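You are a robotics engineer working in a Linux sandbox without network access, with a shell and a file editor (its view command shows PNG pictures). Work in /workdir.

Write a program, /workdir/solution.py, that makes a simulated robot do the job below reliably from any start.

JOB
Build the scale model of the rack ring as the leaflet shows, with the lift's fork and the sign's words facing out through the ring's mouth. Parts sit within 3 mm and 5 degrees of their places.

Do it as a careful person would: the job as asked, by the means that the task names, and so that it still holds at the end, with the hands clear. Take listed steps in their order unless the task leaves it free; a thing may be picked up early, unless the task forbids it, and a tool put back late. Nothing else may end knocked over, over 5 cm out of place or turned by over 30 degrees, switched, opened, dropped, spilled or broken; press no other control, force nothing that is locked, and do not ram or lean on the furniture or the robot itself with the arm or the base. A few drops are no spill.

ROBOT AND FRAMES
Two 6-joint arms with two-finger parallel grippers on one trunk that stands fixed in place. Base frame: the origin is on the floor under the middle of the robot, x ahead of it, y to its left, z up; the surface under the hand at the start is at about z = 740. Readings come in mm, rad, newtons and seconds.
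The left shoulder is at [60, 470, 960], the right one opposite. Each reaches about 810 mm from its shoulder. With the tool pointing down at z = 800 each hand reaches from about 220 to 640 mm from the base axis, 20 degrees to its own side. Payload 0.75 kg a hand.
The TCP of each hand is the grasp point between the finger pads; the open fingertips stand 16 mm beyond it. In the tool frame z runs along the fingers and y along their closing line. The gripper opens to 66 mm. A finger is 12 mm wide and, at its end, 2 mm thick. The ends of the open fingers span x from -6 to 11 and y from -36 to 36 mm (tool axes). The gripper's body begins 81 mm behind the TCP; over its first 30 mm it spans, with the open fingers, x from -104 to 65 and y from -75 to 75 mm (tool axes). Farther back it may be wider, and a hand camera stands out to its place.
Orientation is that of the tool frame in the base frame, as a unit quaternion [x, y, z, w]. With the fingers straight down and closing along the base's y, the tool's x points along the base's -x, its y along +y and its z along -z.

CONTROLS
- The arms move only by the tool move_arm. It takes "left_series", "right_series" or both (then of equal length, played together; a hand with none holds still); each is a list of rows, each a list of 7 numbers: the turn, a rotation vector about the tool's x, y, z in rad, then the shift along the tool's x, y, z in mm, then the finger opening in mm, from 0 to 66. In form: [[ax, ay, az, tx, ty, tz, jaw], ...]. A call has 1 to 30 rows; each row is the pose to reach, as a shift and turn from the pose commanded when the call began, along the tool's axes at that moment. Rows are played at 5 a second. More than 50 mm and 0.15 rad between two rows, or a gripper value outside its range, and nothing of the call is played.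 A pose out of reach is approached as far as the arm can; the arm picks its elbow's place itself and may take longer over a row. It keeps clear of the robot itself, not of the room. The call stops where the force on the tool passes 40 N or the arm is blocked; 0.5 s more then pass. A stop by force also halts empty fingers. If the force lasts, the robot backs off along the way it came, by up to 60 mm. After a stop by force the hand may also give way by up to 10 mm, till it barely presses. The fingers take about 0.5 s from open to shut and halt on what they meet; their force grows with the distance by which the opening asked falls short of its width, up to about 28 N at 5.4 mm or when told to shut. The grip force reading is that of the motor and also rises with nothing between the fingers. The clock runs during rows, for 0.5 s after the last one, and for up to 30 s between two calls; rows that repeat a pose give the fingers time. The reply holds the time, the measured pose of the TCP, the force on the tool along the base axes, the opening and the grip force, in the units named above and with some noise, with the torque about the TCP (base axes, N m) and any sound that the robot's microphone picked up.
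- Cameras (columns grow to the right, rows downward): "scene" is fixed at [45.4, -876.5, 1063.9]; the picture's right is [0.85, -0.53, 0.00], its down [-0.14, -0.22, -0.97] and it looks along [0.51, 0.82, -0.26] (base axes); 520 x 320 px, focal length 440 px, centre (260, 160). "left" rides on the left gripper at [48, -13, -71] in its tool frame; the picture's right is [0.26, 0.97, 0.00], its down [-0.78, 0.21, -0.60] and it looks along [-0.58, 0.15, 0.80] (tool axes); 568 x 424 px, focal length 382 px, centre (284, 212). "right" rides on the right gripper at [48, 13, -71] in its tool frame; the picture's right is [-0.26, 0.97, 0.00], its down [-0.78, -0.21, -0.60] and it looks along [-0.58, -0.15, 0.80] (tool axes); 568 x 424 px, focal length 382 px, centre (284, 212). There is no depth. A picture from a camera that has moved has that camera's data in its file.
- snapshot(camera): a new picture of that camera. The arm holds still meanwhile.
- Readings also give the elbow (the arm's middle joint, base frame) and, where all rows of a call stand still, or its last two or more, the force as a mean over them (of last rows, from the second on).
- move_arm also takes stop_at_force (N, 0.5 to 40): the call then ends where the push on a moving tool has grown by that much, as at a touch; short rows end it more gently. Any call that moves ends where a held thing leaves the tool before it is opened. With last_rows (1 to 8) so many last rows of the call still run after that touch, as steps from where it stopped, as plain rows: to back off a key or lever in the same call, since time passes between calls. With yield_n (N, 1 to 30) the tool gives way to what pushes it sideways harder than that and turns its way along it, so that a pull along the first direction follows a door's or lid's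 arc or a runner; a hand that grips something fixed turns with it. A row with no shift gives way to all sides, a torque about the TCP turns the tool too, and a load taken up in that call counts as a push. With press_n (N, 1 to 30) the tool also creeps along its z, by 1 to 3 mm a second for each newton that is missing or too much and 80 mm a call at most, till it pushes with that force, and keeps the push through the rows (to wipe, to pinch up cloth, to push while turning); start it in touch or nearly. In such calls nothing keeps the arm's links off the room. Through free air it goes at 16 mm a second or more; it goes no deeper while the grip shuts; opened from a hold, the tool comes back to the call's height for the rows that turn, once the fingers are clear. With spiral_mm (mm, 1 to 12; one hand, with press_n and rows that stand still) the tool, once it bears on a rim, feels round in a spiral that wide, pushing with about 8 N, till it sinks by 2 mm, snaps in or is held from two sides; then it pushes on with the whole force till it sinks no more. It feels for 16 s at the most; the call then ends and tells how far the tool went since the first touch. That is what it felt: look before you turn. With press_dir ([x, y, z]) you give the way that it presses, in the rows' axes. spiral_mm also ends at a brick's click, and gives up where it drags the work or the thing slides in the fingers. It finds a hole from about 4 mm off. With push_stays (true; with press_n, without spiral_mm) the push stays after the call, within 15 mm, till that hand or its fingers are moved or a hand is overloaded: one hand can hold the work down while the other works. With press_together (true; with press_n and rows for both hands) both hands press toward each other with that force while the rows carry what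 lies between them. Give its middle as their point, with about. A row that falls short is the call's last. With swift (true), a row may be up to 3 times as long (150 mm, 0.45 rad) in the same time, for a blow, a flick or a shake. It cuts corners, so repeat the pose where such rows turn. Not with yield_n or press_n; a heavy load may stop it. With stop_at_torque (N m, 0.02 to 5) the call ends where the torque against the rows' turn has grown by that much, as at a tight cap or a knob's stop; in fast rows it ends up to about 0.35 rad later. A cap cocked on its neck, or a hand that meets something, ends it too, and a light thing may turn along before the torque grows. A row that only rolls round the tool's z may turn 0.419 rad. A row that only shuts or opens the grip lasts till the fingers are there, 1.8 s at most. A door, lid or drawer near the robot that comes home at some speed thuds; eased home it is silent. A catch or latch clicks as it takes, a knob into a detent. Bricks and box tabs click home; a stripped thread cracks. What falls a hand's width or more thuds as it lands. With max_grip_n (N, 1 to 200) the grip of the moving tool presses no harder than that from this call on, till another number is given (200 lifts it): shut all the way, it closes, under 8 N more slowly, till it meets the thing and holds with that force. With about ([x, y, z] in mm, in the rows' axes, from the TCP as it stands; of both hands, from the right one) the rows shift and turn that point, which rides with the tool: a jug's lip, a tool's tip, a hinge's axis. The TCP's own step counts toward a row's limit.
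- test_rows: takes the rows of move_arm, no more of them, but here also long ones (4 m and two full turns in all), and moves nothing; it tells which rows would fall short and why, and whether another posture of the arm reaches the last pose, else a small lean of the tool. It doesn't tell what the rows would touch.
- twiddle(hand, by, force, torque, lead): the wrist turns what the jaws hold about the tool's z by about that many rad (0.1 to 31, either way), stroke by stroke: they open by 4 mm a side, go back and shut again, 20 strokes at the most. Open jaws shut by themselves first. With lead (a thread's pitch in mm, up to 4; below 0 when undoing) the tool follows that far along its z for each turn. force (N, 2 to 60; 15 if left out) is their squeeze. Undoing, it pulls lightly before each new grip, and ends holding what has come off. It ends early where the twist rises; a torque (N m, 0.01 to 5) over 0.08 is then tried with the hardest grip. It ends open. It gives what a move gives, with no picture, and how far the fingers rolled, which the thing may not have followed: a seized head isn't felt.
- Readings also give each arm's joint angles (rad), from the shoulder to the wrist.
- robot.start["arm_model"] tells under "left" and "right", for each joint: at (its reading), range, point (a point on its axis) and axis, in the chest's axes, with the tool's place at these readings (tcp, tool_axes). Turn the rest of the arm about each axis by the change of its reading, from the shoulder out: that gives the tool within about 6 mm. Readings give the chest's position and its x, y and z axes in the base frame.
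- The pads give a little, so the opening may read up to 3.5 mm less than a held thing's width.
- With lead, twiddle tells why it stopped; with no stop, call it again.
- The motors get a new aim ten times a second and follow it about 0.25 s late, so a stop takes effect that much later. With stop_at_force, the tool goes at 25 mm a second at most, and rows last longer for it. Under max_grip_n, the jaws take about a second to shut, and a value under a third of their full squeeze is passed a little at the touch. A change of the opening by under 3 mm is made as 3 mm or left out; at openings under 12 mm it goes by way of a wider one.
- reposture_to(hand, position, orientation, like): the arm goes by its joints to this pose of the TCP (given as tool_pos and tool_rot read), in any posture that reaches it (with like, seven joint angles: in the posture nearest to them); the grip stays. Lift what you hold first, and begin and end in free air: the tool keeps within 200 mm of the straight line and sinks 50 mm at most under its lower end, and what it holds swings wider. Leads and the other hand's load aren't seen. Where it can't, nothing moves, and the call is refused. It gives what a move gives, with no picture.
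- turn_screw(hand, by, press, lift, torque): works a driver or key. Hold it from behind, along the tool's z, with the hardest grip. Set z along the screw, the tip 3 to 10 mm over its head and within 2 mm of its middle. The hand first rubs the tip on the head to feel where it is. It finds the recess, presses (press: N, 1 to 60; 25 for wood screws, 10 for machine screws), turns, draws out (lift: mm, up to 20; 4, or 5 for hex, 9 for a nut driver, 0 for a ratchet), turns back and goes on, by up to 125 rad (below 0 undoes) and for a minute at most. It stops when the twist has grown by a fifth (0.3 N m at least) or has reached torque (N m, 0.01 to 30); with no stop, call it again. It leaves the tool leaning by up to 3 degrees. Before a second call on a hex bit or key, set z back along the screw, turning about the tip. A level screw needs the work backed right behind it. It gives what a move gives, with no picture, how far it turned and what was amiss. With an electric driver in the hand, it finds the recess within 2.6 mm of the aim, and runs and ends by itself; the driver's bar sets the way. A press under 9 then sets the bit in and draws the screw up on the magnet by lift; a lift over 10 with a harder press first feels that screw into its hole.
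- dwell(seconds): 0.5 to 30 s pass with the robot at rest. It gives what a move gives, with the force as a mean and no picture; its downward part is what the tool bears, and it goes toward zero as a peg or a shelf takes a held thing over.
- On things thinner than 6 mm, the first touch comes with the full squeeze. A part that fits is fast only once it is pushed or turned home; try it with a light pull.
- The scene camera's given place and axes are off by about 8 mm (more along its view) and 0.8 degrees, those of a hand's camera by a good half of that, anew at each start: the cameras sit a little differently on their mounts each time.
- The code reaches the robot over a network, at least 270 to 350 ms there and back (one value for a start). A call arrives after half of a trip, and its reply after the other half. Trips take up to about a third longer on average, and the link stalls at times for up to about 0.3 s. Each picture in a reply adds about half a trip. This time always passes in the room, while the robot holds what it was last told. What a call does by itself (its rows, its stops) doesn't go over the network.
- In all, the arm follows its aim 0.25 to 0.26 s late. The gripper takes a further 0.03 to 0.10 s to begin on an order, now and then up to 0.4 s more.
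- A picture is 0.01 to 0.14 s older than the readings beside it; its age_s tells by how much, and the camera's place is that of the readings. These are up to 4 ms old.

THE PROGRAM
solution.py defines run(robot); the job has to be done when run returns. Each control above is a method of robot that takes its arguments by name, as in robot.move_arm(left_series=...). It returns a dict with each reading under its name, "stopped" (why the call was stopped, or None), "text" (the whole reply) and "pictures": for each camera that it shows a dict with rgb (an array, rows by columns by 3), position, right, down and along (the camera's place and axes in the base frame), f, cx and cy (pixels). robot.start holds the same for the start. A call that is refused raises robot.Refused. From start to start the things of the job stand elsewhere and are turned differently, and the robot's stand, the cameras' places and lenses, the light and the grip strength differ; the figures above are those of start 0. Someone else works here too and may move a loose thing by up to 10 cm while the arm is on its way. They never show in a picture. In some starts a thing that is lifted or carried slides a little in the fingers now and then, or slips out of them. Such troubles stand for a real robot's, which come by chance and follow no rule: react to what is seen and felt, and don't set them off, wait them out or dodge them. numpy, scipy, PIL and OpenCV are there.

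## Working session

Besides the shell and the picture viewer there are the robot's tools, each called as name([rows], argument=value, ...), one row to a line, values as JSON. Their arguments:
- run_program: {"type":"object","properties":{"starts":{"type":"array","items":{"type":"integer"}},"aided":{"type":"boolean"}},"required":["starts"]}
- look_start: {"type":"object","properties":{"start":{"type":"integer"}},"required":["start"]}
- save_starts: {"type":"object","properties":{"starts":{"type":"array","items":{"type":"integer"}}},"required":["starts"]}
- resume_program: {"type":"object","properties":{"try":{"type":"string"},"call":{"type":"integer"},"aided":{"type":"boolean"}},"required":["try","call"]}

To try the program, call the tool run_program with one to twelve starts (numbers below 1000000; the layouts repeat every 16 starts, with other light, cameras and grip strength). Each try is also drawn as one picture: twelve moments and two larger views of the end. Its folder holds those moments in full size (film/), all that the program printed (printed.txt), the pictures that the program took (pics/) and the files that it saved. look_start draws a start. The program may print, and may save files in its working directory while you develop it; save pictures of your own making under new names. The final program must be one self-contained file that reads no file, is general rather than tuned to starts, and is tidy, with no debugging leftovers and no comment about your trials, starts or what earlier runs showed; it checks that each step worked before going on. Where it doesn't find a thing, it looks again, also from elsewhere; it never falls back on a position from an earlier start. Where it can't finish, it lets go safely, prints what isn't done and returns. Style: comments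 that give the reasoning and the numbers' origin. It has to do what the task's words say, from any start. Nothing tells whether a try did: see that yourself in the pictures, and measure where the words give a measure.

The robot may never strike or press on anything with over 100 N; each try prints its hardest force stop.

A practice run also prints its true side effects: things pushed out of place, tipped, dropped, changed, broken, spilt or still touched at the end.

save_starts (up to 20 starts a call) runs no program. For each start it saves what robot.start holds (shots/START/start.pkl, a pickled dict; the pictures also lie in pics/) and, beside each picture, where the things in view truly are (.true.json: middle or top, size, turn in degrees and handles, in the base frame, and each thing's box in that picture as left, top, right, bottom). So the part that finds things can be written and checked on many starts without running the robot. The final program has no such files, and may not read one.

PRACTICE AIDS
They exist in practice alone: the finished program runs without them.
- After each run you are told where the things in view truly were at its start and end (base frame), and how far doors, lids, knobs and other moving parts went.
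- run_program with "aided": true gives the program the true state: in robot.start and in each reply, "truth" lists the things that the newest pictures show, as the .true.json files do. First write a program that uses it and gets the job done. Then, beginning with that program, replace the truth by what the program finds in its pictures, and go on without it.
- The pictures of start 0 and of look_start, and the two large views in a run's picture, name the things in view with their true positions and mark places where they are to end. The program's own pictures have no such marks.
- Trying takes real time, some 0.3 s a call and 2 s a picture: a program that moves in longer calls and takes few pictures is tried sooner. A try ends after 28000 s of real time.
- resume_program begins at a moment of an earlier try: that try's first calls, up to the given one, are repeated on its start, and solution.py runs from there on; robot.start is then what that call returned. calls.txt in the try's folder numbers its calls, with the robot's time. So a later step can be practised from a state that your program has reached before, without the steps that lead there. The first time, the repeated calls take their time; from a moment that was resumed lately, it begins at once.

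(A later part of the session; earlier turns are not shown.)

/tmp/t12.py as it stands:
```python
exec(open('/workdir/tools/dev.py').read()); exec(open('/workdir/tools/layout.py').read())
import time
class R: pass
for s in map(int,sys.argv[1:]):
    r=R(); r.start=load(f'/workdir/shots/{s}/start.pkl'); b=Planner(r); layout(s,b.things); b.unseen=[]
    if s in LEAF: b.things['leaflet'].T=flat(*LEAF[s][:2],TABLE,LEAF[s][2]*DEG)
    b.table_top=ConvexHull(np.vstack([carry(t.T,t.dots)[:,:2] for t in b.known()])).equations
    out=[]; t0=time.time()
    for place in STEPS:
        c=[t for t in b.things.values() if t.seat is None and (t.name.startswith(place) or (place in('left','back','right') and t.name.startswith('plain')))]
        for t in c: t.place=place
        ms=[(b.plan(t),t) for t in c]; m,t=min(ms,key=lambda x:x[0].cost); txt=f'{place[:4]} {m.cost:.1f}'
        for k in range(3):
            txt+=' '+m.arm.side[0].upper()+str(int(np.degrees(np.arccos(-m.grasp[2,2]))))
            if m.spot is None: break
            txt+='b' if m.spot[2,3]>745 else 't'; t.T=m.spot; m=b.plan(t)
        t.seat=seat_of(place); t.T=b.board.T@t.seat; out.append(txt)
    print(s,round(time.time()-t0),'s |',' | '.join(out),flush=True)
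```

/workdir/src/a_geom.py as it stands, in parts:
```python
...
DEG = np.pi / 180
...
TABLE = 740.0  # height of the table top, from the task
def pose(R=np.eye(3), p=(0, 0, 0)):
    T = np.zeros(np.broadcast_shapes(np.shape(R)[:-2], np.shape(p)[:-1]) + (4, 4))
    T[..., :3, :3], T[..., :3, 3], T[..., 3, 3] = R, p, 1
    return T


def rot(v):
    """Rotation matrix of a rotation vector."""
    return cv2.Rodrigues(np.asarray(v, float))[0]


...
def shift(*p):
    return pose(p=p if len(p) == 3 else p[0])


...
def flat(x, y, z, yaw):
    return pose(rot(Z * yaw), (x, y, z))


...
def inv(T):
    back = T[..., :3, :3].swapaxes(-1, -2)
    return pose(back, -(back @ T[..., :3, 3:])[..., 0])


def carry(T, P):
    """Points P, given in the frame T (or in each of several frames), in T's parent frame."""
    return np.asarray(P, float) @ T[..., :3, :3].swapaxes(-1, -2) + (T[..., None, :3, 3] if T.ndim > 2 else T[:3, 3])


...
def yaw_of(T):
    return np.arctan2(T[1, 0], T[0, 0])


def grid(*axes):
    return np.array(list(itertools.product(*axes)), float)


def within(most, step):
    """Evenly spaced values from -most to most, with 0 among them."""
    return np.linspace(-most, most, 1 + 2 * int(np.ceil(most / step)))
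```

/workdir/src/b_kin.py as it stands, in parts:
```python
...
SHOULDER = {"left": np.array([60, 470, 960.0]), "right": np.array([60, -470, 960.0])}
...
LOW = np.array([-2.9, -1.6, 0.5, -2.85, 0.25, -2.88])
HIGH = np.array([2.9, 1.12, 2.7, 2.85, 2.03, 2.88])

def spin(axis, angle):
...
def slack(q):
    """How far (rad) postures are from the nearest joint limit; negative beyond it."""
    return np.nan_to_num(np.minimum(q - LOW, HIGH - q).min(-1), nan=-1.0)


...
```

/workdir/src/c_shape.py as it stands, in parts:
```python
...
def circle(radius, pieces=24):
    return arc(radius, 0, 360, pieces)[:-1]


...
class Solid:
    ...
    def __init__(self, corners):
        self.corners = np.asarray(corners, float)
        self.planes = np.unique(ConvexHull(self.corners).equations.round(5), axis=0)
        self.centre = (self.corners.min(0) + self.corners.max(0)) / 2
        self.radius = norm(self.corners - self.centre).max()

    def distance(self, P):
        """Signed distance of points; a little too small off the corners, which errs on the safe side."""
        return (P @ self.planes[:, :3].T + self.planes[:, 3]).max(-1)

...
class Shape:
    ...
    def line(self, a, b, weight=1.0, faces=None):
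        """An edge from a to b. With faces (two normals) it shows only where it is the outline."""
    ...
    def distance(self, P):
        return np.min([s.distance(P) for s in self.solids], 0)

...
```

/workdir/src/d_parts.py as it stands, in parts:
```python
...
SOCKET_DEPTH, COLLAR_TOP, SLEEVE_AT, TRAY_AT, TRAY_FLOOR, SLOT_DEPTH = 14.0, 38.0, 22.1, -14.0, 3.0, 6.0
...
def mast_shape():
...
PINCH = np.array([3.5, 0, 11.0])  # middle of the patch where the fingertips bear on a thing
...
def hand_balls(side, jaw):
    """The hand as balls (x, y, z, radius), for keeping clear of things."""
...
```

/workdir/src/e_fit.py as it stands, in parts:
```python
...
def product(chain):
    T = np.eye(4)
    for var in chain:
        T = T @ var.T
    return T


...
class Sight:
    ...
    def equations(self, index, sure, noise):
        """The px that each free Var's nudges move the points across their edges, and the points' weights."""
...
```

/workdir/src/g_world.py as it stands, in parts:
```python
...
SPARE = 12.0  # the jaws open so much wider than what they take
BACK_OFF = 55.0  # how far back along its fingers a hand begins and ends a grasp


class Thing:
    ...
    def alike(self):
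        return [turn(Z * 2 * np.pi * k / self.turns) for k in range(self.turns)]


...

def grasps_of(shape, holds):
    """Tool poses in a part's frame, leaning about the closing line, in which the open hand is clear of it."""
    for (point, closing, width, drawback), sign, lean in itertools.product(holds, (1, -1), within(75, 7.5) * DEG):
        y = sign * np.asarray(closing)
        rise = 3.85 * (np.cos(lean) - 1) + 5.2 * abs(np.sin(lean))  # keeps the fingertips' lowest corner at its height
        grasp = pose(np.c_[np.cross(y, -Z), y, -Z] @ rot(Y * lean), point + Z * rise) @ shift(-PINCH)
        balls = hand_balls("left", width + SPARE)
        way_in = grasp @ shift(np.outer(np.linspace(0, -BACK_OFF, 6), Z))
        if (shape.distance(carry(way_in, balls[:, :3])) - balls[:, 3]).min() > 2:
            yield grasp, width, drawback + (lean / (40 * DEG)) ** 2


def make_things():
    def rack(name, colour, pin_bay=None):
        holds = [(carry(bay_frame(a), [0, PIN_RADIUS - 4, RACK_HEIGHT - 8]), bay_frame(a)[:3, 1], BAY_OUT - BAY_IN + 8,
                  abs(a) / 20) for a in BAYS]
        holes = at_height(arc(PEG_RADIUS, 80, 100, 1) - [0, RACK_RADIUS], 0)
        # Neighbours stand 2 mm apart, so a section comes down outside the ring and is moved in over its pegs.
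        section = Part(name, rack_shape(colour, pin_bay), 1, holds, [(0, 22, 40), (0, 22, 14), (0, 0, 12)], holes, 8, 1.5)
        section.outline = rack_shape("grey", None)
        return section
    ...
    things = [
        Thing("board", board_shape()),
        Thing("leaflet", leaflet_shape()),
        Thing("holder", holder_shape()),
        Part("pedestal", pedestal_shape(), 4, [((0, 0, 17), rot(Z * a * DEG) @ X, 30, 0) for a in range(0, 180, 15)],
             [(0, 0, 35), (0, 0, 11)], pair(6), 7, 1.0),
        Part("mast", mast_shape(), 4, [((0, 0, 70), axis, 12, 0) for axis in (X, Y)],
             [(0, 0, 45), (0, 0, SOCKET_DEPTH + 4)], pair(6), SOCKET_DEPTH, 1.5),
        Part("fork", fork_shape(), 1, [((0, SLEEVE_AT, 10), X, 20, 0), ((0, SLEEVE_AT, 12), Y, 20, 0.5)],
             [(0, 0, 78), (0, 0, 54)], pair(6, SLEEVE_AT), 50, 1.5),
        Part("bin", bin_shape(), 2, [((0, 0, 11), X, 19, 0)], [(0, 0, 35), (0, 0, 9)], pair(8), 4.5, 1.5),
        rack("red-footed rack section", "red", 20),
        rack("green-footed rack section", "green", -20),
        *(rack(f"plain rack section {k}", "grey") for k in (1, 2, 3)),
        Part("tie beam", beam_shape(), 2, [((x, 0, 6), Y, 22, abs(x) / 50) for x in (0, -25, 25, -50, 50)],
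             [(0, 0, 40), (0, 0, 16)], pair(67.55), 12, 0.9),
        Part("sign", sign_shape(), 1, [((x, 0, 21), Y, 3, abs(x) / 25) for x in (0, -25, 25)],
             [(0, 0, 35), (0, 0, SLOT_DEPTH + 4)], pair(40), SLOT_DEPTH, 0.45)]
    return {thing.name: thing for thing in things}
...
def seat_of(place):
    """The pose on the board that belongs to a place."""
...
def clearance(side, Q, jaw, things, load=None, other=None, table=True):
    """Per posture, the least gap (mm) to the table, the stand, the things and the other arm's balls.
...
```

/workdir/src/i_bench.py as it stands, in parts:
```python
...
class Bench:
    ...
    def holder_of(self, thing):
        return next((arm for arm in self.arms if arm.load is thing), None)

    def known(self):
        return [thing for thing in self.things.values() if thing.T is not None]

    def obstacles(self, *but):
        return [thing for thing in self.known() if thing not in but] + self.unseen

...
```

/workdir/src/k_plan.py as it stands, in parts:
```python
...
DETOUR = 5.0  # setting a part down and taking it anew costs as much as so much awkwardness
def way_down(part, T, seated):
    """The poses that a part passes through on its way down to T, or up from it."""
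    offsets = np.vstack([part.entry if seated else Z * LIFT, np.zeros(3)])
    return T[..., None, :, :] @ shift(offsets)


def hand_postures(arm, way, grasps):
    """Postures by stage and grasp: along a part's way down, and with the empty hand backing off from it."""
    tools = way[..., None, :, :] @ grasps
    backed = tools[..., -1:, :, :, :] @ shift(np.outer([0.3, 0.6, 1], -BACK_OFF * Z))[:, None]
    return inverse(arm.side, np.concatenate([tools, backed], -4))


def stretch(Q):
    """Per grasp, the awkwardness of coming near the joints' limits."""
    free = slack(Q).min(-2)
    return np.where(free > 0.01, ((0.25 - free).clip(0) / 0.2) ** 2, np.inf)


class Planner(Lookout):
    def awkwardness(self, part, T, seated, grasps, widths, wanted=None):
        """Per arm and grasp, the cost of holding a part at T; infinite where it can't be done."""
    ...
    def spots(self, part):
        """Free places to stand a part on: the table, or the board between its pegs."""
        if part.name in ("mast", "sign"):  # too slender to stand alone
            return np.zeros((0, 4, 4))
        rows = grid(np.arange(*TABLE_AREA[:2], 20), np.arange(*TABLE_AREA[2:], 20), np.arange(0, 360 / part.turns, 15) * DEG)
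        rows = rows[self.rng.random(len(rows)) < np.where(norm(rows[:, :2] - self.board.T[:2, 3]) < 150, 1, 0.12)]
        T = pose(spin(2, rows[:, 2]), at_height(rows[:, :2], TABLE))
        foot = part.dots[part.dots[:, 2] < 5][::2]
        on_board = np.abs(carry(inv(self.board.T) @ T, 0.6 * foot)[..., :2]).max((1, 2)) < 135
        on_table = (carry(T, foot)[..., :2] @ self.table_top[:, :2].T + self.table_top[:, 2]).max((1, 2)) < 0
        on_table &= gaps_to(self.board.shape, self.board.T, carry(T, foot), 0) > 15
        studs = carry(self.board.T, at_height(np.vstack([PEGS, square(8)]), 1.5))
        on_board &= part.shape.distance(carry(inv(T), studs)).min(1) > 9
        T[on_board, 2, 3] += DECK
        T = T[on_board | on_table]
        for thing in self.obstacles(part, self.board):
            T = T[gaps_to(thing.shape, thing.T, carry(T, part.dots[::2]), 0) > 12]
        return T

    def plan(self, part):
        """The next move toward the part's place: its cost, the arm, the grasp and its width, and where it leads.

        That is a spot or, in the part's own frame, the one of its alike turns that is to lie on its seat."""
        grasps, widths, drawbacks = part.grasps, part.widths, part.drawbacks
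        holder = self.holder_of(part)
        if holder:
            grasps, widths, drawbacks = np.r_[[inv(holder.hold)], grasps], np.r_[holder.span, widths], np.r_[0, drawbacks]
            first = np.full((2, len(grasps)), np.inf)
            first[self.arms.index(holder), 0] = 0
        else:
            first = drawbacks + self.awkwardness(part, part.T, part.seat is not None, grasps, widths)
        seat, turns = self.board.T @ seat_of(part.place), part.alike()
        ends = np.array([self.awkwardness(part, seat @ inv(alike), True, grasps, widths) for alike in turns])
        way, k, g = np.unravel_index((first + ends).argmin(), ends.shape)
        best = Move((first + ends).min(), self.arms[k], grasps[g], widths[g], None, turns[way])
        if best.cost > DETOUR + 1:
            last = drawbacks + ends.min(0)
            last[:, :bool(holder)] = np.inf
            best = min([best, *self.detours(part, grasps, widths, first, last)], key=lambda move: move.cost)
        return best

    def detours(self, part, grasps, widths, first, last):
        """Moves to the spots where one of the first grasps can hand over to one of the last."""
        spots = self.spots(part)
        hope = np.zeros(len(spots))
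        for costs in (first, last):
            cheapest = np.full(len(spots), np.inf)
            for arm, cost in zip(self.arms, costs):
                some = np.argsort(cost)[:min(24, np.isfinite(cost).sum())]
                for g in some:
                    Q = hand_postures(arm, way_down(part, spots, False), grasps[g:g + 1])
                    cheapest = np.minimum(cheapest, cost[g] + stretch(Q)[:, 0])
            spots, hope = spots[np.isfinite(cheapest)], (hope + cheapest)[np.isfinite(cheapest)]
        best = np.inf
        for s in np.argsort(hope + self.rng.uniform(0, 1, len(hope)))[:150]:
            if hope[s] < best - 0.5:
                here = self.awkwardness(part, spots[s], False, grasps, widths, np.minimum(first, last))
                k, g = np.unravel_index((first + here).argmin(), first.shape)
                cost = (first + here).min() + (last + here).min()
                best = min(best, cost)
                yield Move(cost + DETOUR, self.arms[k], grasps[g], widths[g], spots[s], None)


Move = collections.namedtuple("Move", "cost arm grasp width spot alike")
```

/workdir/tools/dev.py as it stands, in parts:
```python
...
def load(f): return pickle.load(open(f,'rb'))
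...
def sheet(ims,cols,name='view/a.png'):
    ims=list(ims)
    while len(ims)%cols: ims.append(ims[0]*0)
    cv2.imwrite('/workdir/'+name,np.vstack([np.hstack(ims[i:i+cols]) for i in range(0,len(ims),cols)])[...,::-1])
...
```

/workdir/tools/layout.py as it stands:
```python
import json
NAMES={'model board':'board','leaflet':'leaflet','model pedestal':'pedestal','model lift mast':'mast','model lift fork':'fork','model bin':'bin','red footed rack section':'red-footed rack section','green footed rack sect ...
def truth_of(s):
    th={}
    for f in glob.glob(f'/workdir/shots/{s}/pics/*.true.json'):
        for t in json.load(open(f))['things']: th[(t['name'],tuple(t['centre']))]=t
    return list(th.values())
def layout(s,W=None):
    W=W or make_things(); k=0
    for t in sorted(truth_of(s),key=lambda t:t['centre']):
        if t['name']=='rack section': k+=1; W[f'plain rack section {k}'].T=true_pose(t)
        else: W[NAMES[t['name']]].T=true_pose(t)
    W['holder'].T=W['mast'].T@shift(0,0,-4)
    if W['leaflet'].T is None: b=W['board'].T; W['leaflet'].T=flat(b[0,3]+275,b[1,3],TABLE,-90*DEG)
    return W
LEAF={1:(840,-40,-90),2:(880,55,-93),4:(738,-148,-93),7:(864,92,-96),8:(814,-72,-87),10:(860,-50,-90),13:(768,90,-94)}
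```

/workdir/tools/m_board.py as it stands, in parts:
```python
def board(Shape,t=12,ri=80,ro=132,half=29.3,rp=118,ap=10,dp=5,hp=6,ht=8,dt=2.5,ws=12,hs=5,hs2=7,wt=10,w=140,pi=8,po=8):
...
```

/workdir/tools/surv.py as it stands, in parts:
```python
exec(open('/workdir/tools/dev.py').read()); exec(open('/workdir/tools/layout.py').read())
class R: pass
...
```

View /workdir/start0/pics/000_scene.png

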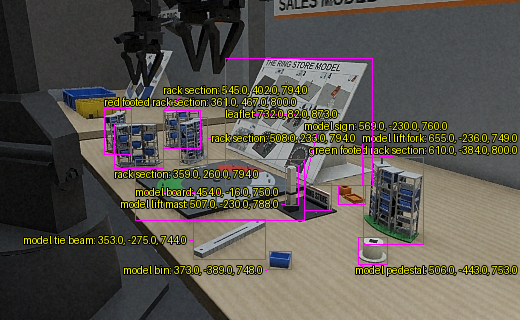

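```bash
cd /workdir && cat > /tmp/t13.py <<'EOF'
exec(open('/workdir/tools/dev.py').read()); exec(open('/workdir/tools/layout.py').read())
class R: pass
cases=[(0,'fork'),(2,'fork'),(14,'fork'),(1,'bin'),(5,'bin'),(7,'mast'),(8,'left'),(8,'tie beam')]
for s,fail in cases:
    r=R(); r.start=load(f'/workdir/shots/{s}/start.pkl'); b=Planner(r); layout(s,b.things); b.unseen=[]
    if s in LEAF: b.things['leaflet'].T=flat(*LEAF[s][:2],TABLE,LEAF[s][2]*DEG)
    b.table_top=ConvexHull(np.vstack([carry(t.T,t.dots)[:,:2] for t in b.known()])).equations
    for place in STEPS:
        c=[t for t in b.things.values() if t.seat is None and (t.name.startswith(place) or (place in('left','back','right') and t.name.startswith('plain')))]
        t=c[0]
        if place in ('right','back'):
            for t in c: t.place=place
            t=min([(b.plan(t),t) for t in c],key=lambda x:x[0].cost)[1]
        t.place=place
        if place==fail: break
        t.seat=seat_of(place); t.T=b.board.T@t.seat
    print('==',s,fail,t.T[:3,3],np.degrees(yaw_of(t.T)),'board',b.board.T[:2,3],np.degrees(yaw_of(b.board.T)),'leaf',b.things['leaflet'].T[:2,3])
    for nm,T,seated in [('pick',t.T,False)]+[('put',b.board.T@seat_of(place)@inv(a),True) for a in t.alike()]:
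        for arm in b.arms:
            Q=hand_postures(arm,way_down(t,T,seated),t.grasps); sl=slack(Q).min(0)
            ok=np.flatnonzero(sl>0.01)
            c=b.awkwardness(t,T,seated,t.grasps,t.widths)[b.arms.index(arm)]
            g=sl.argmax()
            txt=''
            if len(ok) and not np.isfinite(c).any():
                for g in ok[:8]:
                    txt+=f'\n      g{g} lean {np.degrees(np.arccos(-t.grasps[g][2,2])):.0f} '+str({o.name[:8]:round(clearance(arm.side,Q[:,g],t.widths[g]+SPARE,[o],table=False).min(),1) for o in b.obstacles(t) if clearance(arm.side,Q[:,g],t.widths[g]+SPARE,[o],table=False).min()<2.5})+str(round(clearance(arm.side,Q[:,g],t.widths[g]+SPARE,[],table=True).min(),1))
            print('  ',nm,arm.side,'n',len(t.grasps),'reach',len(ok),'clear',np.flatnonzero(np.isfinite(c)),'best slack %.2f'%sl.max(),txt)
EOF
export OMP_NUM_THREADS=1 OPENBLAS_NUM_THREADS=1; python /tmp/t13.py
```

```text
== 0 fork [ 655. -236.  740.] -9.0 board [454. -16.] -177.0 leaf [732.  82.]
   pick left n 42 reach 0 clear [] best slack -1.00 
   pick right n 42 reach 0 clear [] best slack -0.11 
   put left n 42 reach 17 clear [12 13 14 15 16 22 23 24 25 26 27 28] best slack 0.31 
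   put right n 42 reach 19 clear [ 0  1  2  3  4  5  6  7  8 32 33 34 35 36 37 38 39 40] best slack 0.33 
== 2 fork [ 750. -246.  740.] 121.0 board [517.  50.] -96.00000000000001 leaf [880.  55.]
   pick left n 42 reach 0 clear [] best slack -1.00 
   pick right n 42 reach 4 clear [] best slack 0.03 
      g2 lean 60 {'green-fo': np.float64(-34.9)}-0.7
      g4 lean 45 {'green-fo': np.float64(-27.8)}6.4
      g37 lean 45 {'green-fo': np.float64(-28.4)}6.8
      g39 lean 60 {'green-fo': np.float64(-35.2)}-24.2
   put left n 42 reach 18 clear [12 13 14 15 16 17 18 19 21 22 23 24 25 26 27 28 29] best slack 0.32 
   put right n 42 reach 0 clear [] best slack -0.30 
== 14 fork [ 723. -445.  740.] -2.0 board [ 522. -103.] -93.0 leaf [ 797. -103.]
   pick left n 42 reach 0 clear [] best slack -1.00 
   pick right n 42 reach 0 clear [] best slack -1.00 
   put left n 42 reach 0 clear [] best slack -1.00 
   put right n 42 reach 20 clear [11 12 13 14 15 16 17 18 19 21 22 23 24 25 26 27 28 29 30] best slack 0.38 
== 1 bin [ 670. -150.  740.] 164.0 board [483. -40.] -90.0 leaf [840. -40.]
   pick left n 42 reach 0 clear [] best slack -1.00 
   pick right n 42 reach 0 clear [] best slack -0.17 
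   put left n 42 reach 14 clear [14 15 16 17 18 19 21 22 23 24 25 26 27] best slack 0.13 
   put right n 42 reach 22 clear [11 12 13 14 15 16 17 18 19 21 22 23 24 25 26 27 28 29] best slack 0.38 
   put left n 42 reach 14 clear [ 0  1  2  3  4  5  6 35 36 37 38 39 40] best slack 0.13 
   put right n 42 reach 22 clear [ 0  1  2  3  4  5  6  7  8 32 33 34 35 36 37 38 39 40] best slack 0.38 
== 5 bin [ 251. -296.  740.] -179.0 board [380. -64.] -9.0 leaf [ 723. -164.]
   pick left n 42 reach 0 clear [] best slack -1.00 
   pick right n 42 reach 32 clear [] best slack 0.56 
      g6 lean 30 {}-11.3
      g7 lean 23 {}-11.5
      g8 lean 15 {}-11.4
      g9 lean 8 {}-11.7
      g10 lean 0 {}-11.0
      g11 lean 8 {}-12.4
      g12 lean 15 {}-12.7
      g13 lean 23 {}-12.9
   put left n 42 reach 16 clear [ 3  4  5  6  7 34 35 36 38] best slack 0.23 
   put right n 42 reach 27 clear [ 7  8 11 12 13 14 15 16 17 18 19 20 22 23 24 25 26 27 28 29 32 33 34] best slack 0.56 
   put left n 42 reach 16 clear [13 14 15 17 24 25 26 27 28] best slack 0.23 
   put right n 42 reach 27 clear [ 1  2  3  4  5  6  7  8 11 12 13 28 29 32 33 34 35 36 37 38 39 40 41] best slack 0.56 
== 7 mast [ 557. -180.  744.] -90.0 board [544.  36.] -91.0 leaf [864.  92.]
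   pick left n 48 reach 0 clear [] best slack -1.00 
   pick right n 48 reach 26 clear [ 5  6  7  8  9 10 11 12 13 14 15 16 17 29 30 31 32 33 34 35 36 37 38 39 40 41] best slack 0.41 
   put left n 48 reach 10 clear [ 9 10 11 12 13 24 25 45 46 47] best slack 0.23 
   put right n 48 reach 0 clear [] best slack 0.00 
   put left n 48 reach 10 clear [ 9 10 11 12 13 33 34 35 36 37] best slack 0.23 
   put right n 48 reach 0 clear [] best slack 0.00 
   put left n 48 reach 10 clear [ 0  1 21 22 23 33 34 35 36 37] best slack 0.23 
   put right n 48 reach 0 clear [] best slack 0.00 
   put left n 48 reach 10 clear [ 0  1 21 22 23 24 25 45 46 47] best slack 0.23 
   put right n 48 reach 0 clear [] best slack 0.00 
== 8 left [735. 231. 740.] -93.0 board [487. -18.] -92.0 leaf [814. -72.]
   pick left n 103 reach 0 clear [] best slack -1.00 
   pick right n 103 reach 0 clear [] best slack -1.00 
   put left n 103 reach 31 clear [  0   1   2  31  32  33  37  38  39  40  41  67  68  69  70  71  72  73  74  75  76  93  94  95  96  97  98  99 100 101 102] best slack 0.47 
   put right n 103 reach 0 clear [] best slack -1.00 
== 8 tie beam [ 674. -447.  740.] 93.0 board [487. -18.] -92.0 leaf [814. -72.]
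   pick left n 184 reach 0 clear [] best slack -1.00 
   pick right n 184 reach 0 clear [] best slack -1.00 
   put left n 184 reach 83 clear [  1   2   3   4   5   6   7   8   9  32  33  34  35  36  37  38  39  40  43  44  45  46  47  48  49  50  51  69  70  71  72  73  74  75  76  79  80  81  82  83 108 109 110 111 112 113 117 118 119
 120 121 122 123 124 125 126 139 140 141 142 143 144 145 146 147 150 151 152 153 180 181 182 183] best slack 0.55 
   put right n 184 reach 92 clear [ 10  11  12  13  14  15  16  17  18  19  22  23  24  25  26  27  28  29  30  53  54  55  56  57  58  59  62  63  64  65  66  67  85  86  87  88  89  90  91  92  93  97  98  99 100 101 102 103 104
 105 106 128 129 130 131 132 133 134 135 136 137 155 156 157 158 159 160 161 162 163 164 168 169 170 171 172 173 174 175 176 177 178] best slack 0.61 
   put left n 184 reach 83 clear [ 11  12  13  14  15  16  17  18  19  22  23  24  25  26  27  28  29  30  54  55  56  57  58  59  62  63  64  65  66  86  87  88  89  90  91  92  93  97  98  99 100 101 102 103 104 105 129 130 131
 132 133 134 135 136 156 157 158 159 160 161 162 163 164 168 169 170 171 172 173 174 175 176 177] best slack 0.55 
   put right n 184 reach 92 clear [  1   2   3   4   5   6   7   8   9  31  32  33  34  35  36  37  38  39  40  43  44  45  46  47  48  49  50  51  52  68  69  70  71  72  73  74  75  76  79  80  81  82  83  84 107 108 109 110 111
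 112 113 117 118 119 120 121 122 123 124 125 126 127 138 139 140 141 142 143 144 145 146 147 150 151 152 153 154 179 180 181 182 183] best slack 0.61 
```

```bash
cd /workdir && python - <<'EOF'
import re
p='src/g_world.py'; s=open(p).read()
old=s[s.index('def grasps_of('):s.index('def make_things')]
new='''def grasps_of(shape, holds):
    """Tool poses in a part's frame in which the open hand is clear of it and both fingertips will meet it.

    They lean about the closing line. Some are also askew to the gripped faces, a last resort for reach."""
    for point, closing, width, drawback in holds:
        balls, tips = hand_balls("left", width + SPARE), grid((-5, 5), (-0.5, 0.5), [3.85])
        for sign, lean, skew in itertools.product((1, -1), within(75, 7.5), within(21, 7)):
            y = sign * np.asarray(closing)
            R = np.c_[np.cross(y, -Z), y, -Z] @ rot(Y * lean * DEG) @ rot(X * skew * DEG)
            rise = -3.85 - (tips * [1, width + SPARE, 1] @ R[2]).min()  # keeps the fingertips' lowest corner at its height
            pinch = pose(R, point + Z * rise)
            way_in = pinch @ shift(np.outer(np.linspace(0, -BACK_OFF, 6), Z) - PINCH)
            meet = shape.distance(carry(pinch, tips * [1, 0.5 * width, 1] + [[0, -1, 0], [0, 1, 0]] * 2)).reshape(2, 2).min(0)
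            if (shape.distance(carry(way_in, balls[:, :3])) - balls[:, 3]).min() > 2 and meet.max() < 0:
                yield way_in[0], width, drawback + (lean / 40) ** 2 + ASKEW * abs(skew) / 7


'''
s=s.replace(old,new)
s=s.replace("BACK_OFF = 55.0  # how far back along its fingers a hand begins and ends a grasp\n","BACK_OFF = 55.0  # how far back along its fingers a hand begins and ends a grasp\nASKEW = 20.0  # the drawback of a grasp that isn't square to the gripped faces\n")
s=s.replace("[((0, SLEEVE_AT, 10), X, 20, 0), ((0, SLEEVE_AT, 12), Y, 20, 0.5)]","[((0, SLEEVE_AT, 10), X, 20, 0), ((0, SLEEVE_AT, 14), Y, 20, 2), ((0, -12, 5.5), X, 26, 6)]")
s=s.replace("[((0, 0, 11), X, 19, 0)]","[((0, 0, 12), X, 19, 0), ((0, 0, 12), Y, 29, 1)]")
open(p,'w').write(s)
p='src/b_kin.py'; s=open(p).read()
s=s.replace("HIGH = np.array([2.9, 1.12,","HIGH = np.array([2.9, 1.16,")
open(p,'w').write(s)
EOF
cat > /tmp/t14.py <<'EOF'
import time; t0=time.time()
exec(open('/workdir/tools/dev.py').read())
W=make_things(); print(time.time()-t0)
for t in W.values():
    if isinstance(t,Part): print(t.name,len(t.grasps),[(int(k),int(((t.drawbacks//20)==k).sum())) for k in np.unique(t.drawbacks//20)], np.unique(t.widths,return_counts=True))
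EOF
python /tmp/t14.py
```

```text
Traceback (most recent call last):
  File "/tmp/t14.py", line 3, in <module>
    W=make_things(); print(time.time()-t0)
  File "/workdir/src/g_world.py", line 84, in make_things
    Part("sign", sign_shape(), 1, [((x, 0, 21), Y, 3, abs(x) / 25) for x in (0, -25, 25)],
    ~~~~^^^^^^^^^^^^^^^^^^^^^^^^^^^^^^^^^^^^^^^^^^^^^^^^^^^^^^^^^^^^^^^^^^^^^^^^^^^^^^^^^^
  File "/workdir/src/g_world.py", line 34, in __init__
    self.grasps, self.widths, self.drawbacks = map(np.array, zip(*grasps_of(shape, holds)))
    ^^^^^^^^^^^^^^^^^^^^^^^^^^^^^^^^^^^^^^^^
ValueError: not enough values to unpack (expected 3, got 0)
```

```bash
cd /workdir && python - <<'EOF'
p='src/g_world.py'; s=open(p).read()
s=s.replace("""            meet = shape.distance(carry(pinch, tips * [1, 0.5 * width, 1] + [[0, -1, 0], [0, 1, 0]] * 2)).reshape(2, 2).min(0)
""","""            meet = shape.distance(carry(pinch, tips * [0.8, 0.8 * width, 0.5])).reshape(2, 2).min(0)
""")
open(p,'w').write(s)
EOF
python /tmp/t14.py
```

```text
10.695372104644775
pedestal 3192 [(0, 504), (1, 1008), (2, 1008), (3, 672)] (array([30]), array([3192]))
mast 56 [(0, 48), (1, 8)] (array([12]), array([56]))
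fork 624 [(0, 124), (1, 244), (2, 166), (3, 90)] (array([20, 26]), array([488, 136]))
bin 364 [(0, 84), (1, 168), (2, 96), (3, 16)] (array([19, 29]), array([202, 162]))
red-footed rack section 475 [(0, 103), (1, 218), (2, 123), (3, 31)] (array([32.4]), array([475]))
green-footed rack section 475 [(0, 103), (1, 218), (2, 123), (3, 31)] (array([32.4]), array([475]))
plain rack section 1 478 [(0, 103), (1, 220), (2, 124), (3, 31)] (array([32.4]), array([478]))
plain rack section 2 478 [(0, 103), (1, 220), (2, 124), (3, 31)] (array([32.4]), array([478]))
plain rack section 3 478 [(0, 103), (1, 220), (2, 124), (3, 31)] (array([32.4]), array([478]))
tie beam 676 [(0, 184), (1, 344), (2, 112), (3, 36)] (array([22]), array([676]))
sign 338 [(0, 126), (1, 212)] (array([3]), array([338]))
```

```bash
cd /workdir && cat > /tmp/t14.py <<'EOF'
exec(open('/workdir/tools/dev.py').read())
shape=mast_shape(); width=12
balls, tips = hand_balls("left", width + SPARE), grid((-5, 5), (-0.5, 0.5), [3.85])
for skew in (0,7,14):
  out=[]
  for lean in within(75,7.5):
    y=X; R = np.c_[np.cross(y, -Z), y, -Z] @ rot(Y * lean * DEG) @ rot(X * skew * DEG)
    rise = -3.85 - (tips * [1, width + SPARE, 1] @ R[2]).min()
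    pinch=pose(R,np.array([0,0,70])+Z*rise)
    way_in = pinch @ shift(np.outer(np.linspace(0, -BACK_OFF, 6), Z) - PINCH)
    d=(shape.distance(carry(way_in, balls[:, :3])) - balls[:, 3])
    out.append((int(lean),round(d.min(),1),np.unravel_index(d.argmin(),d.shape)[1]))
  print(skew,[(a,float(b),int(c)) for a,b,c in out])
EOF
python /tmp/t14.py
```

```text
0 [(-75, 1.5, 13), (-67, 2.1, 3), (-60, 1.3, 14), (-52, 1.9, 6), (-45, 1.9, 6), (-37, 1.8, 11), (-30, 2.0, 6), (-22, 2.3, 5), (-15, 2.6, 5), (-7, 2.8, 5), (0, 2.8, 3), (7, 2.8, 3), (15, 2.6, 3), (22, 2.3, 3), (30, 1.8, 9), (37, 2.2, 2), (45, 2.2, 4), (52, 1.4, 12), (60, 2.1, 7), (67, 1.3, 13), (75, 1.6, 11)]
7 [(-75, 1.8, 38), (-67, 1.4, 35), (-60, 1.4, 39), (-52, 1.3, 33), (-45, 1.1, 40), (-37, 1.3, 34), (-30, 1.4, 36), (-22, 1.3, 36), (-15, 1.4, 36), (-7, 1.4, 35), (0, 2.0, 29), (7, 1.3, 37), (15, 1.7, 30), (22, 1.7, 30), (30, 1.5, 30), (37, 1.3, 38), (45, 1.4, 38), (52, 1.3, 33), (60, 1.2, 39), (67, 1.4, 34), (75, 0.7, 40)]
14 [(-75, 0.7, 38), (-67, 0.2, 39), (-60, 0.7, 39), (-52, 0.5, 40), (-45, 0.9, 40), (-37, 1.2, 30), (-30, 1.0, 37), (-22, 1.1, 37), (-15, 1.4, 37), (-7, 1.6, 37), (0, 1.6, 35), (7, 1.5, 35), (15, 1.3, 35), (22, 0.9, 35), (30, 0.8, 29), (37, 1.2, 36), (45, 0.8, 30), (52, 1.0, 39), (60, -0.0, 39), (67, 1.0, 40), (75, -0.1, 40)]
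```

```bash
cd /workdir && python - <<'EOF'
p='src/c_shape.py'; s=open(p).read()
s=s.replace("""        self.planes = np.unique(ConvexHull(self.corners).equations.round(5), axis=0)
""","""        box = np.c_[np.r_[np.eye(3), -np.eye(3)], np.r_[-self.corners.max(0), self.corners.min(0)]]
        self.planes = np.unique(np.r_[ConvexHull(self.corners).equations, box].round(5), axis=0)
""")
open(p,'w').write(s)
p='src/g_world.py'; s=open(p).read()
old=s[s.index('def grasps_of('):s.index('def make_things')]
new='''def grasps_of(shape, holds):
    """Tool poses in a part's frame in which the open hand is clear of it and both fingertips will meet it.

    They lean about the closing line. Some are also askew to the gripped faces, a last resort for reach."""
    half, lean, skew = grid((0, 180), within(75, 7.5), within(21, 7)).T
    turns = spin(2, half * DEG) @ spin(1, lean * DEG) @ spin(0, skew * DEG)
    for point, closing, width, drawback in holds:
        R = np.c_[np.cross(closing, -Z), closing, -Z] @ turns
        balls, tips = hand_balls("left", width + SPARE), grid((-5, 5), (-0.5, 0.5), [3.85])
        rise = -3.85 - (R[:, 2] @ (tips * [1, width + SPARE, 1]).T).min(1)  # keeps the fingertips' lowest corner at its height
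        pinch = pose(R, point + np.outer(rise, Z))
        way_in = pinch[:, None] @ shift(np.outer(np.linspace(0, -BACK_OFF, 5), Z) - PINCH)
        clear = (shape.distance(carry(way_in, balls[:, :3])) - balls[:, 3]).min((1, 2)) > 1.8
        meets = shape.distance(carry(pinch, tips * [0.8, 0.8 * width, 0.5])).reshape(-1, 2, 2).min(1).max(1) < 0
        for k in np.flatnonzero(clear & meets):
            yield way_in[k, 0], width, drawback + (lean[k] / 40) ** 2 + ASKEW * abs(skew[k]) / 7


'''
s=s.replace(old,new)
open(p,'w').write(s)
EOF
cat > /tmp/t14.py <<'EOF'
import time; t0=time.time()
exec(open('/workdir/tools/dev.py').read())
W=make_things(); print(time.time()-t0)
for t in W.values():
    if isinstance(t,Part): print(t.name,len(t.grasps),[(int(k),int(((t.drawbacks//20)==k).sum())) for k in np.unique(t.drawbacks//20)], np.unique(t.widths,return_counts=True))
EOF
python /tmp/t14.py
```

```text
4.332958698272705
pedestal 3192 [(0, 504), (1, 1008), (2, 1008), (3, 672)] (array([30]), array([3192]))
mast 476 [(0, 84), (1, 168), (2, 168), (3, 56)] (array([12]), array([476]))
fork 648 [(0, 124), (1, 244), (2, 170), (3, 110)] (array([20, 26]), array([512, 136]))
bin 404 [(0, 84), (1, 168), (2, 108), (3, 44)] (array([19, 29]), array([214, 190]))
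red-footed rack section 480 [(0, 103), (1, 218), (2, 123), (3, 36)] (array([32.4]), array([480]))
green-footed rack section 480 [(0, 103), (1, 218), (2, 123), (3, 36)] (array([32.4]), array([480]))
plain rack section 1 483 [(0, 103), (1, 220), (2, 124), (3, 36)] (array([32.4]), array([483]))
plain rack section 2 483 [(0, 103), (1, 220), (2, 124), (3, 36)] (array([32.4]), array([483]))
plain rack section 3 483 [(0, 103), (1, 220), (2, 124), (3, 36)] (array([32.4]), array([483]))
tie beam 684 [(0, 184), (1, 352), (2, 112), (3, 36)] (array([22]), array([684]))
sign 346 [(0, 126), (1, 220)] (array([3]), array([346]))
```

```bash
cd /workdir && python - <<'EOF'
p='src/k_plan.py'; s=open(p).read()
s=s.replace("""    return np.where(free > 0.01, ((0.25 - free).clip(0) / 0.2) ** 2, np.inf)
""","""    return np.where(free > -0.02, ((0.25 - free).clip(0) / 0.2) ** 2 + 300 * (0.02 - free).clip(0), np.inf)
""")
s=s.replace("""        if part.name in ("mast", "sign"):  # too slender to stand alone
            return np.zeros((0, 4, 4))
""","")
old=s[s.index('    def plan(self, part):'):s.index('        holder = self.holder_of(part)')]
new='''    def plan(self, part):
        """The next move toward the part's place: its cost, the arm, the grasp and its width, and where it leads.

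        That is a spot or, in the part's own frame, the one of its alike turns that is to lie on its seat."""
        move = self.plan_among(part, part.drawbacks < ASKEW)
        return move if move.cost < ASKEW else self.plan_among(part, part.drawbacks < np.inf)

    def plan_among(self, part, allowed):
        grasps, widths, drawbacks = part.grasps[allowed], part.widths[allowed], part.drawbacks[allowed]
'''
s=s.replace(old,new)
s=s.replace("""        way, k, g = np.unravel_index((first + ends).argmin(), ends.shape)
""","""        ends[..., drawbacks >= ASKEW] += ASKEW  # such a hold may yet twist, so it is better changed before fine work
        way, k, g = np.unravel_index((first + ends).argmin(), ends.shape)
""")
s=s.replace("""        if best.cost > DETOUR + 1:
            last = drawbacks + ends.min(0)
            last[:, :bool(holder)] = np.inf
            best = min([best, *self.detours(part, grasps, widths, first, last)], key=lambda move: move.cost)
""","""        toll = DETOUR * (6 if part.name in ("mast", "sign") else 1)  # these two barely stand by themselves
        if best.cost > toll + 1:
            last = drawbacks + ends.min(0) + toll
            last[:, :bool(holder)] = np.inf
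            best = min([best, *self.detours(part, grasps, widths, first, last)], key=lambda move: move.cost)
""")
s=s.replace("yield Move(cost + DETOUR, ","yield Move(cost, ")
open(p,'w').write(s)
EOF
export OMP_NUM_THREADS=1 OPENBLAS_NUM_THREADS=1; (python /tmp/t12.py 0 1 2 3 4 5 6 7 > /tmp/o1 2>&1 & python /tmp/t12.py 8 9 10 11 12 13 14 15 > /tmp/o2 2>&1; wait); cat /tmp/o1 /tmp/o2
```

```text
0 10 s | pede 0.1 R14 | mast 0.1 R14 | fork 9.0 R29b R14 | bin 2.2 R22 | righ 0.3 L22 | back 5.3 L0b R22 | left 5.3 L0b R22 | red 0.6 L29 | gree 0.0 R7 | tie  1.5 R37 | sign 1.5 R45
1 13 s | pede 0.1 R14 | mast 0.1 R14 | fork 1.0 R14 | bin 33.3 R45b R7 | righ 5.1 L7b R7 | back 7.8 L7b R37 | left 6.5 L37t L22 | red 0.0 L0 | gree 0.1 R14 | tie  0.0 R0 | sign 0.7 R14
2 12 s | pede 1.4 R37 | mast 1.6 R45 | fork inf L76 | bin 7.2 R0b L14 | righ 5.6 L0b R29 | back 3.3 L52 | left 5.4 L14t L14 | red 0.0 L0 | gree 1.5 R22 | tie  0.6 R29 | sign 2.6 R29
3 5 s | pede 1.1 R37 | mast 1.0 R37 | fork 5.2 R37 | bin 7.7 R29b L7 | righ 2.0 L37 | back 0.6 L29 | left 0.0 L0 | red 0.0 L0 | gree 1.1 R14 | tie  0.3 R22 | sign 0.5 R22
4 7 s | pede 0.0 R7 | mast 0.0 R0 | fork 0.9 R7 | bin 2.1 R7 | righ 2.3 R29 | back 2.2 L37 | left 0.3 L14 | red 0.5 L0 | gree 0.0 R0 | tie  0.0 R0 | sign 0.2 R7
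5 7 s | pede 0.0 R0 | mast 0.0 R0 | fork 0.9 R7 | bin 8.1 R7b R7 | righ 0.6 L29 | back 0.0 L0 | left 2.4 L37 | red 0.1 L14 | gree 0.0 R0 | tie  0.0 R0 | sign 0.2 R7
6 9 s | pede 0.2 R14 | mast 0.1 R14 | fork 1.2 R22 | bin 4.3 R22 | righ 5.0 L0b R7 | back 1.3 L22 | left 0.0 L0 | red 0.0 L0 | gree 0.0 R0 | tie  0.0 R7 | sign 0.2 R7
7 8 s | pede 1.8 R37 | mast 2.9 R52 | fork 6.7 R7b L29 | bin 4.2 R45 | righ 5.7 L7b R29 | back 9.3 L0b L59 | left 1.0 L22 | red 0.0 L0 | gree 2.7 R37 | tie  0.6 R29 | sign 2.6 R29
8 17 s | pede 0.3 R22 | mast 0.3 R22 | fork 2.5 R22 | bin 2.1 R14 | righ 3.7 R52 | back 4.2 L52 | left 48.2 L46t L22 | red 0.0 L0 | gree 0.0 R0 | tie  27.5 R7t R7 | sign 1.2 R22
9 9 s | pede 0.1 R14 | mast 0.1 R7 | fork 2.3 R14 | bin 2.1 R7 | righ 5.0 L0b R7 | back 1.7 L29 | left 0.0 L7 | red 0.0 L0 | gree 0.0 R0 | tie  0.0 R0 | sign 0.2 R7
10 9 s | pede 0.3 R14 | mast 0.2 R14 | fork 1.1 R22 | bin 2.1 R7 | righ 5.2 L7b R14 | back 5.1 L67 | left 3.1 L14 | red 0.6 L22 | gree 0.2 R14 | tie  0.0 R0 | sign 0.7 R14
11 8 s | pede 0.2 R14 | mast 0.1 R14 | fork 2.1 R14 | bin 2.1 R7 | righ 3.0 R45 | back 1.3 L22 | left 0.0 L7 | red 0.0 L7 | gree 0.0 R0 | tie  0.0 R7 | sign 0.2 R7
12 7 s | pede 0.0 R0 | mast 0.0 R0 | fork 0.9 R0 | bin 2.1 R7 | righ 2.2 R37 | back 5.7 R52 | left 8.0 L37t L37 | red 1.4 L22 | gree 1.6 R29 | tie  0.0 R0 | sign 0.4 R7
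13 7 s | pede 0.1 R14 | mast 0.1 R14 | fork 1.0 R14 | bin 2.1 R7 | righ 5.0 L0b R7 | back 2.2 L37 | left 0.1 L14 | red 0.0 L0 | gree 0.0 R7 | tie  0.0 R0 | sign 0.2 R7
14 9 s | pede 0.1 R7 | mast 0.0 R7 | fork 8.9 R29b R7 | bin 2.1 R7 | righ 5.4 L22b R7 | back 7.7 L0t R37 | left 1.9 L37 | red 5.5 L14b R22 | gree 0.1 R14 | tie  0.0 R0 | sign 0.4 R7
15 8 s | pede 1.1 R37 | mast 1.1 R37 | fork 2.0 L37 | bin 7.1 R0b L7 | righ 3.8 L37 | back 0.9 L22 | left 0.3 L7 | red 0.0 L0 | gree 1.0 R14 | tie  0.4 R22 | sign 0.8 R22
```

```bash
cd /workdir && cat > /tmp/t15.py <<'EOF'
exec(open('/workdir/tools/dev.py').read()); exec(open('/workdir/tools/layout.py').read())
ims=[]
for s in range(16):
    W=layout(s)
    if s in LEAF: W['leaflet'].T=flat(*LEAF[s][:2],TABLE,LEAF[s][2]*DEG)
    im=np.full((260,400,3),255,np.uint8)
    px=lambda P:np.c_[200-P[:,1]*0.3,300-P[:,0]*0.3].astype(np.int32)
    for t in W.values():
        col={'red':(220,0,0),'gre':(0,160,0),'pla':(100,100,100),'bin':(0,0,255),'for':(255,140,0),'boa':(180,180,180)}.get(t.name[:3],(0,0,0))
        for so in t.shape.solids: cv2.polylines(im,[cv2.convexHull(px(carry(t.T,so.corners)))],True,col,1)
    cv2.arrowedLine(im,*map(tuple,px(carry(W['board'].T,np.array([[0,0,0],[0,-130,0.]]))).tolist()),(200,0,200),1)
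    for sd in SHOULDER: cv2.circle(im,tuple(px(SHOULDER[sd][None])[0].tolist()),180,(0,200,200),1); cv2.circle(im,tuple(px(SHOULDER[sd][None])[0].tolist()),219,(200,220,220),1)
    cv2.putText(im,str(s),(4,16),0,0.6,(0,0,0),1); im[0]=0; im[:,0]=0
    ims.append(im)
sheet(ims,4)
EOF
python /tmp/t15.py
```

```text
(no output)
```

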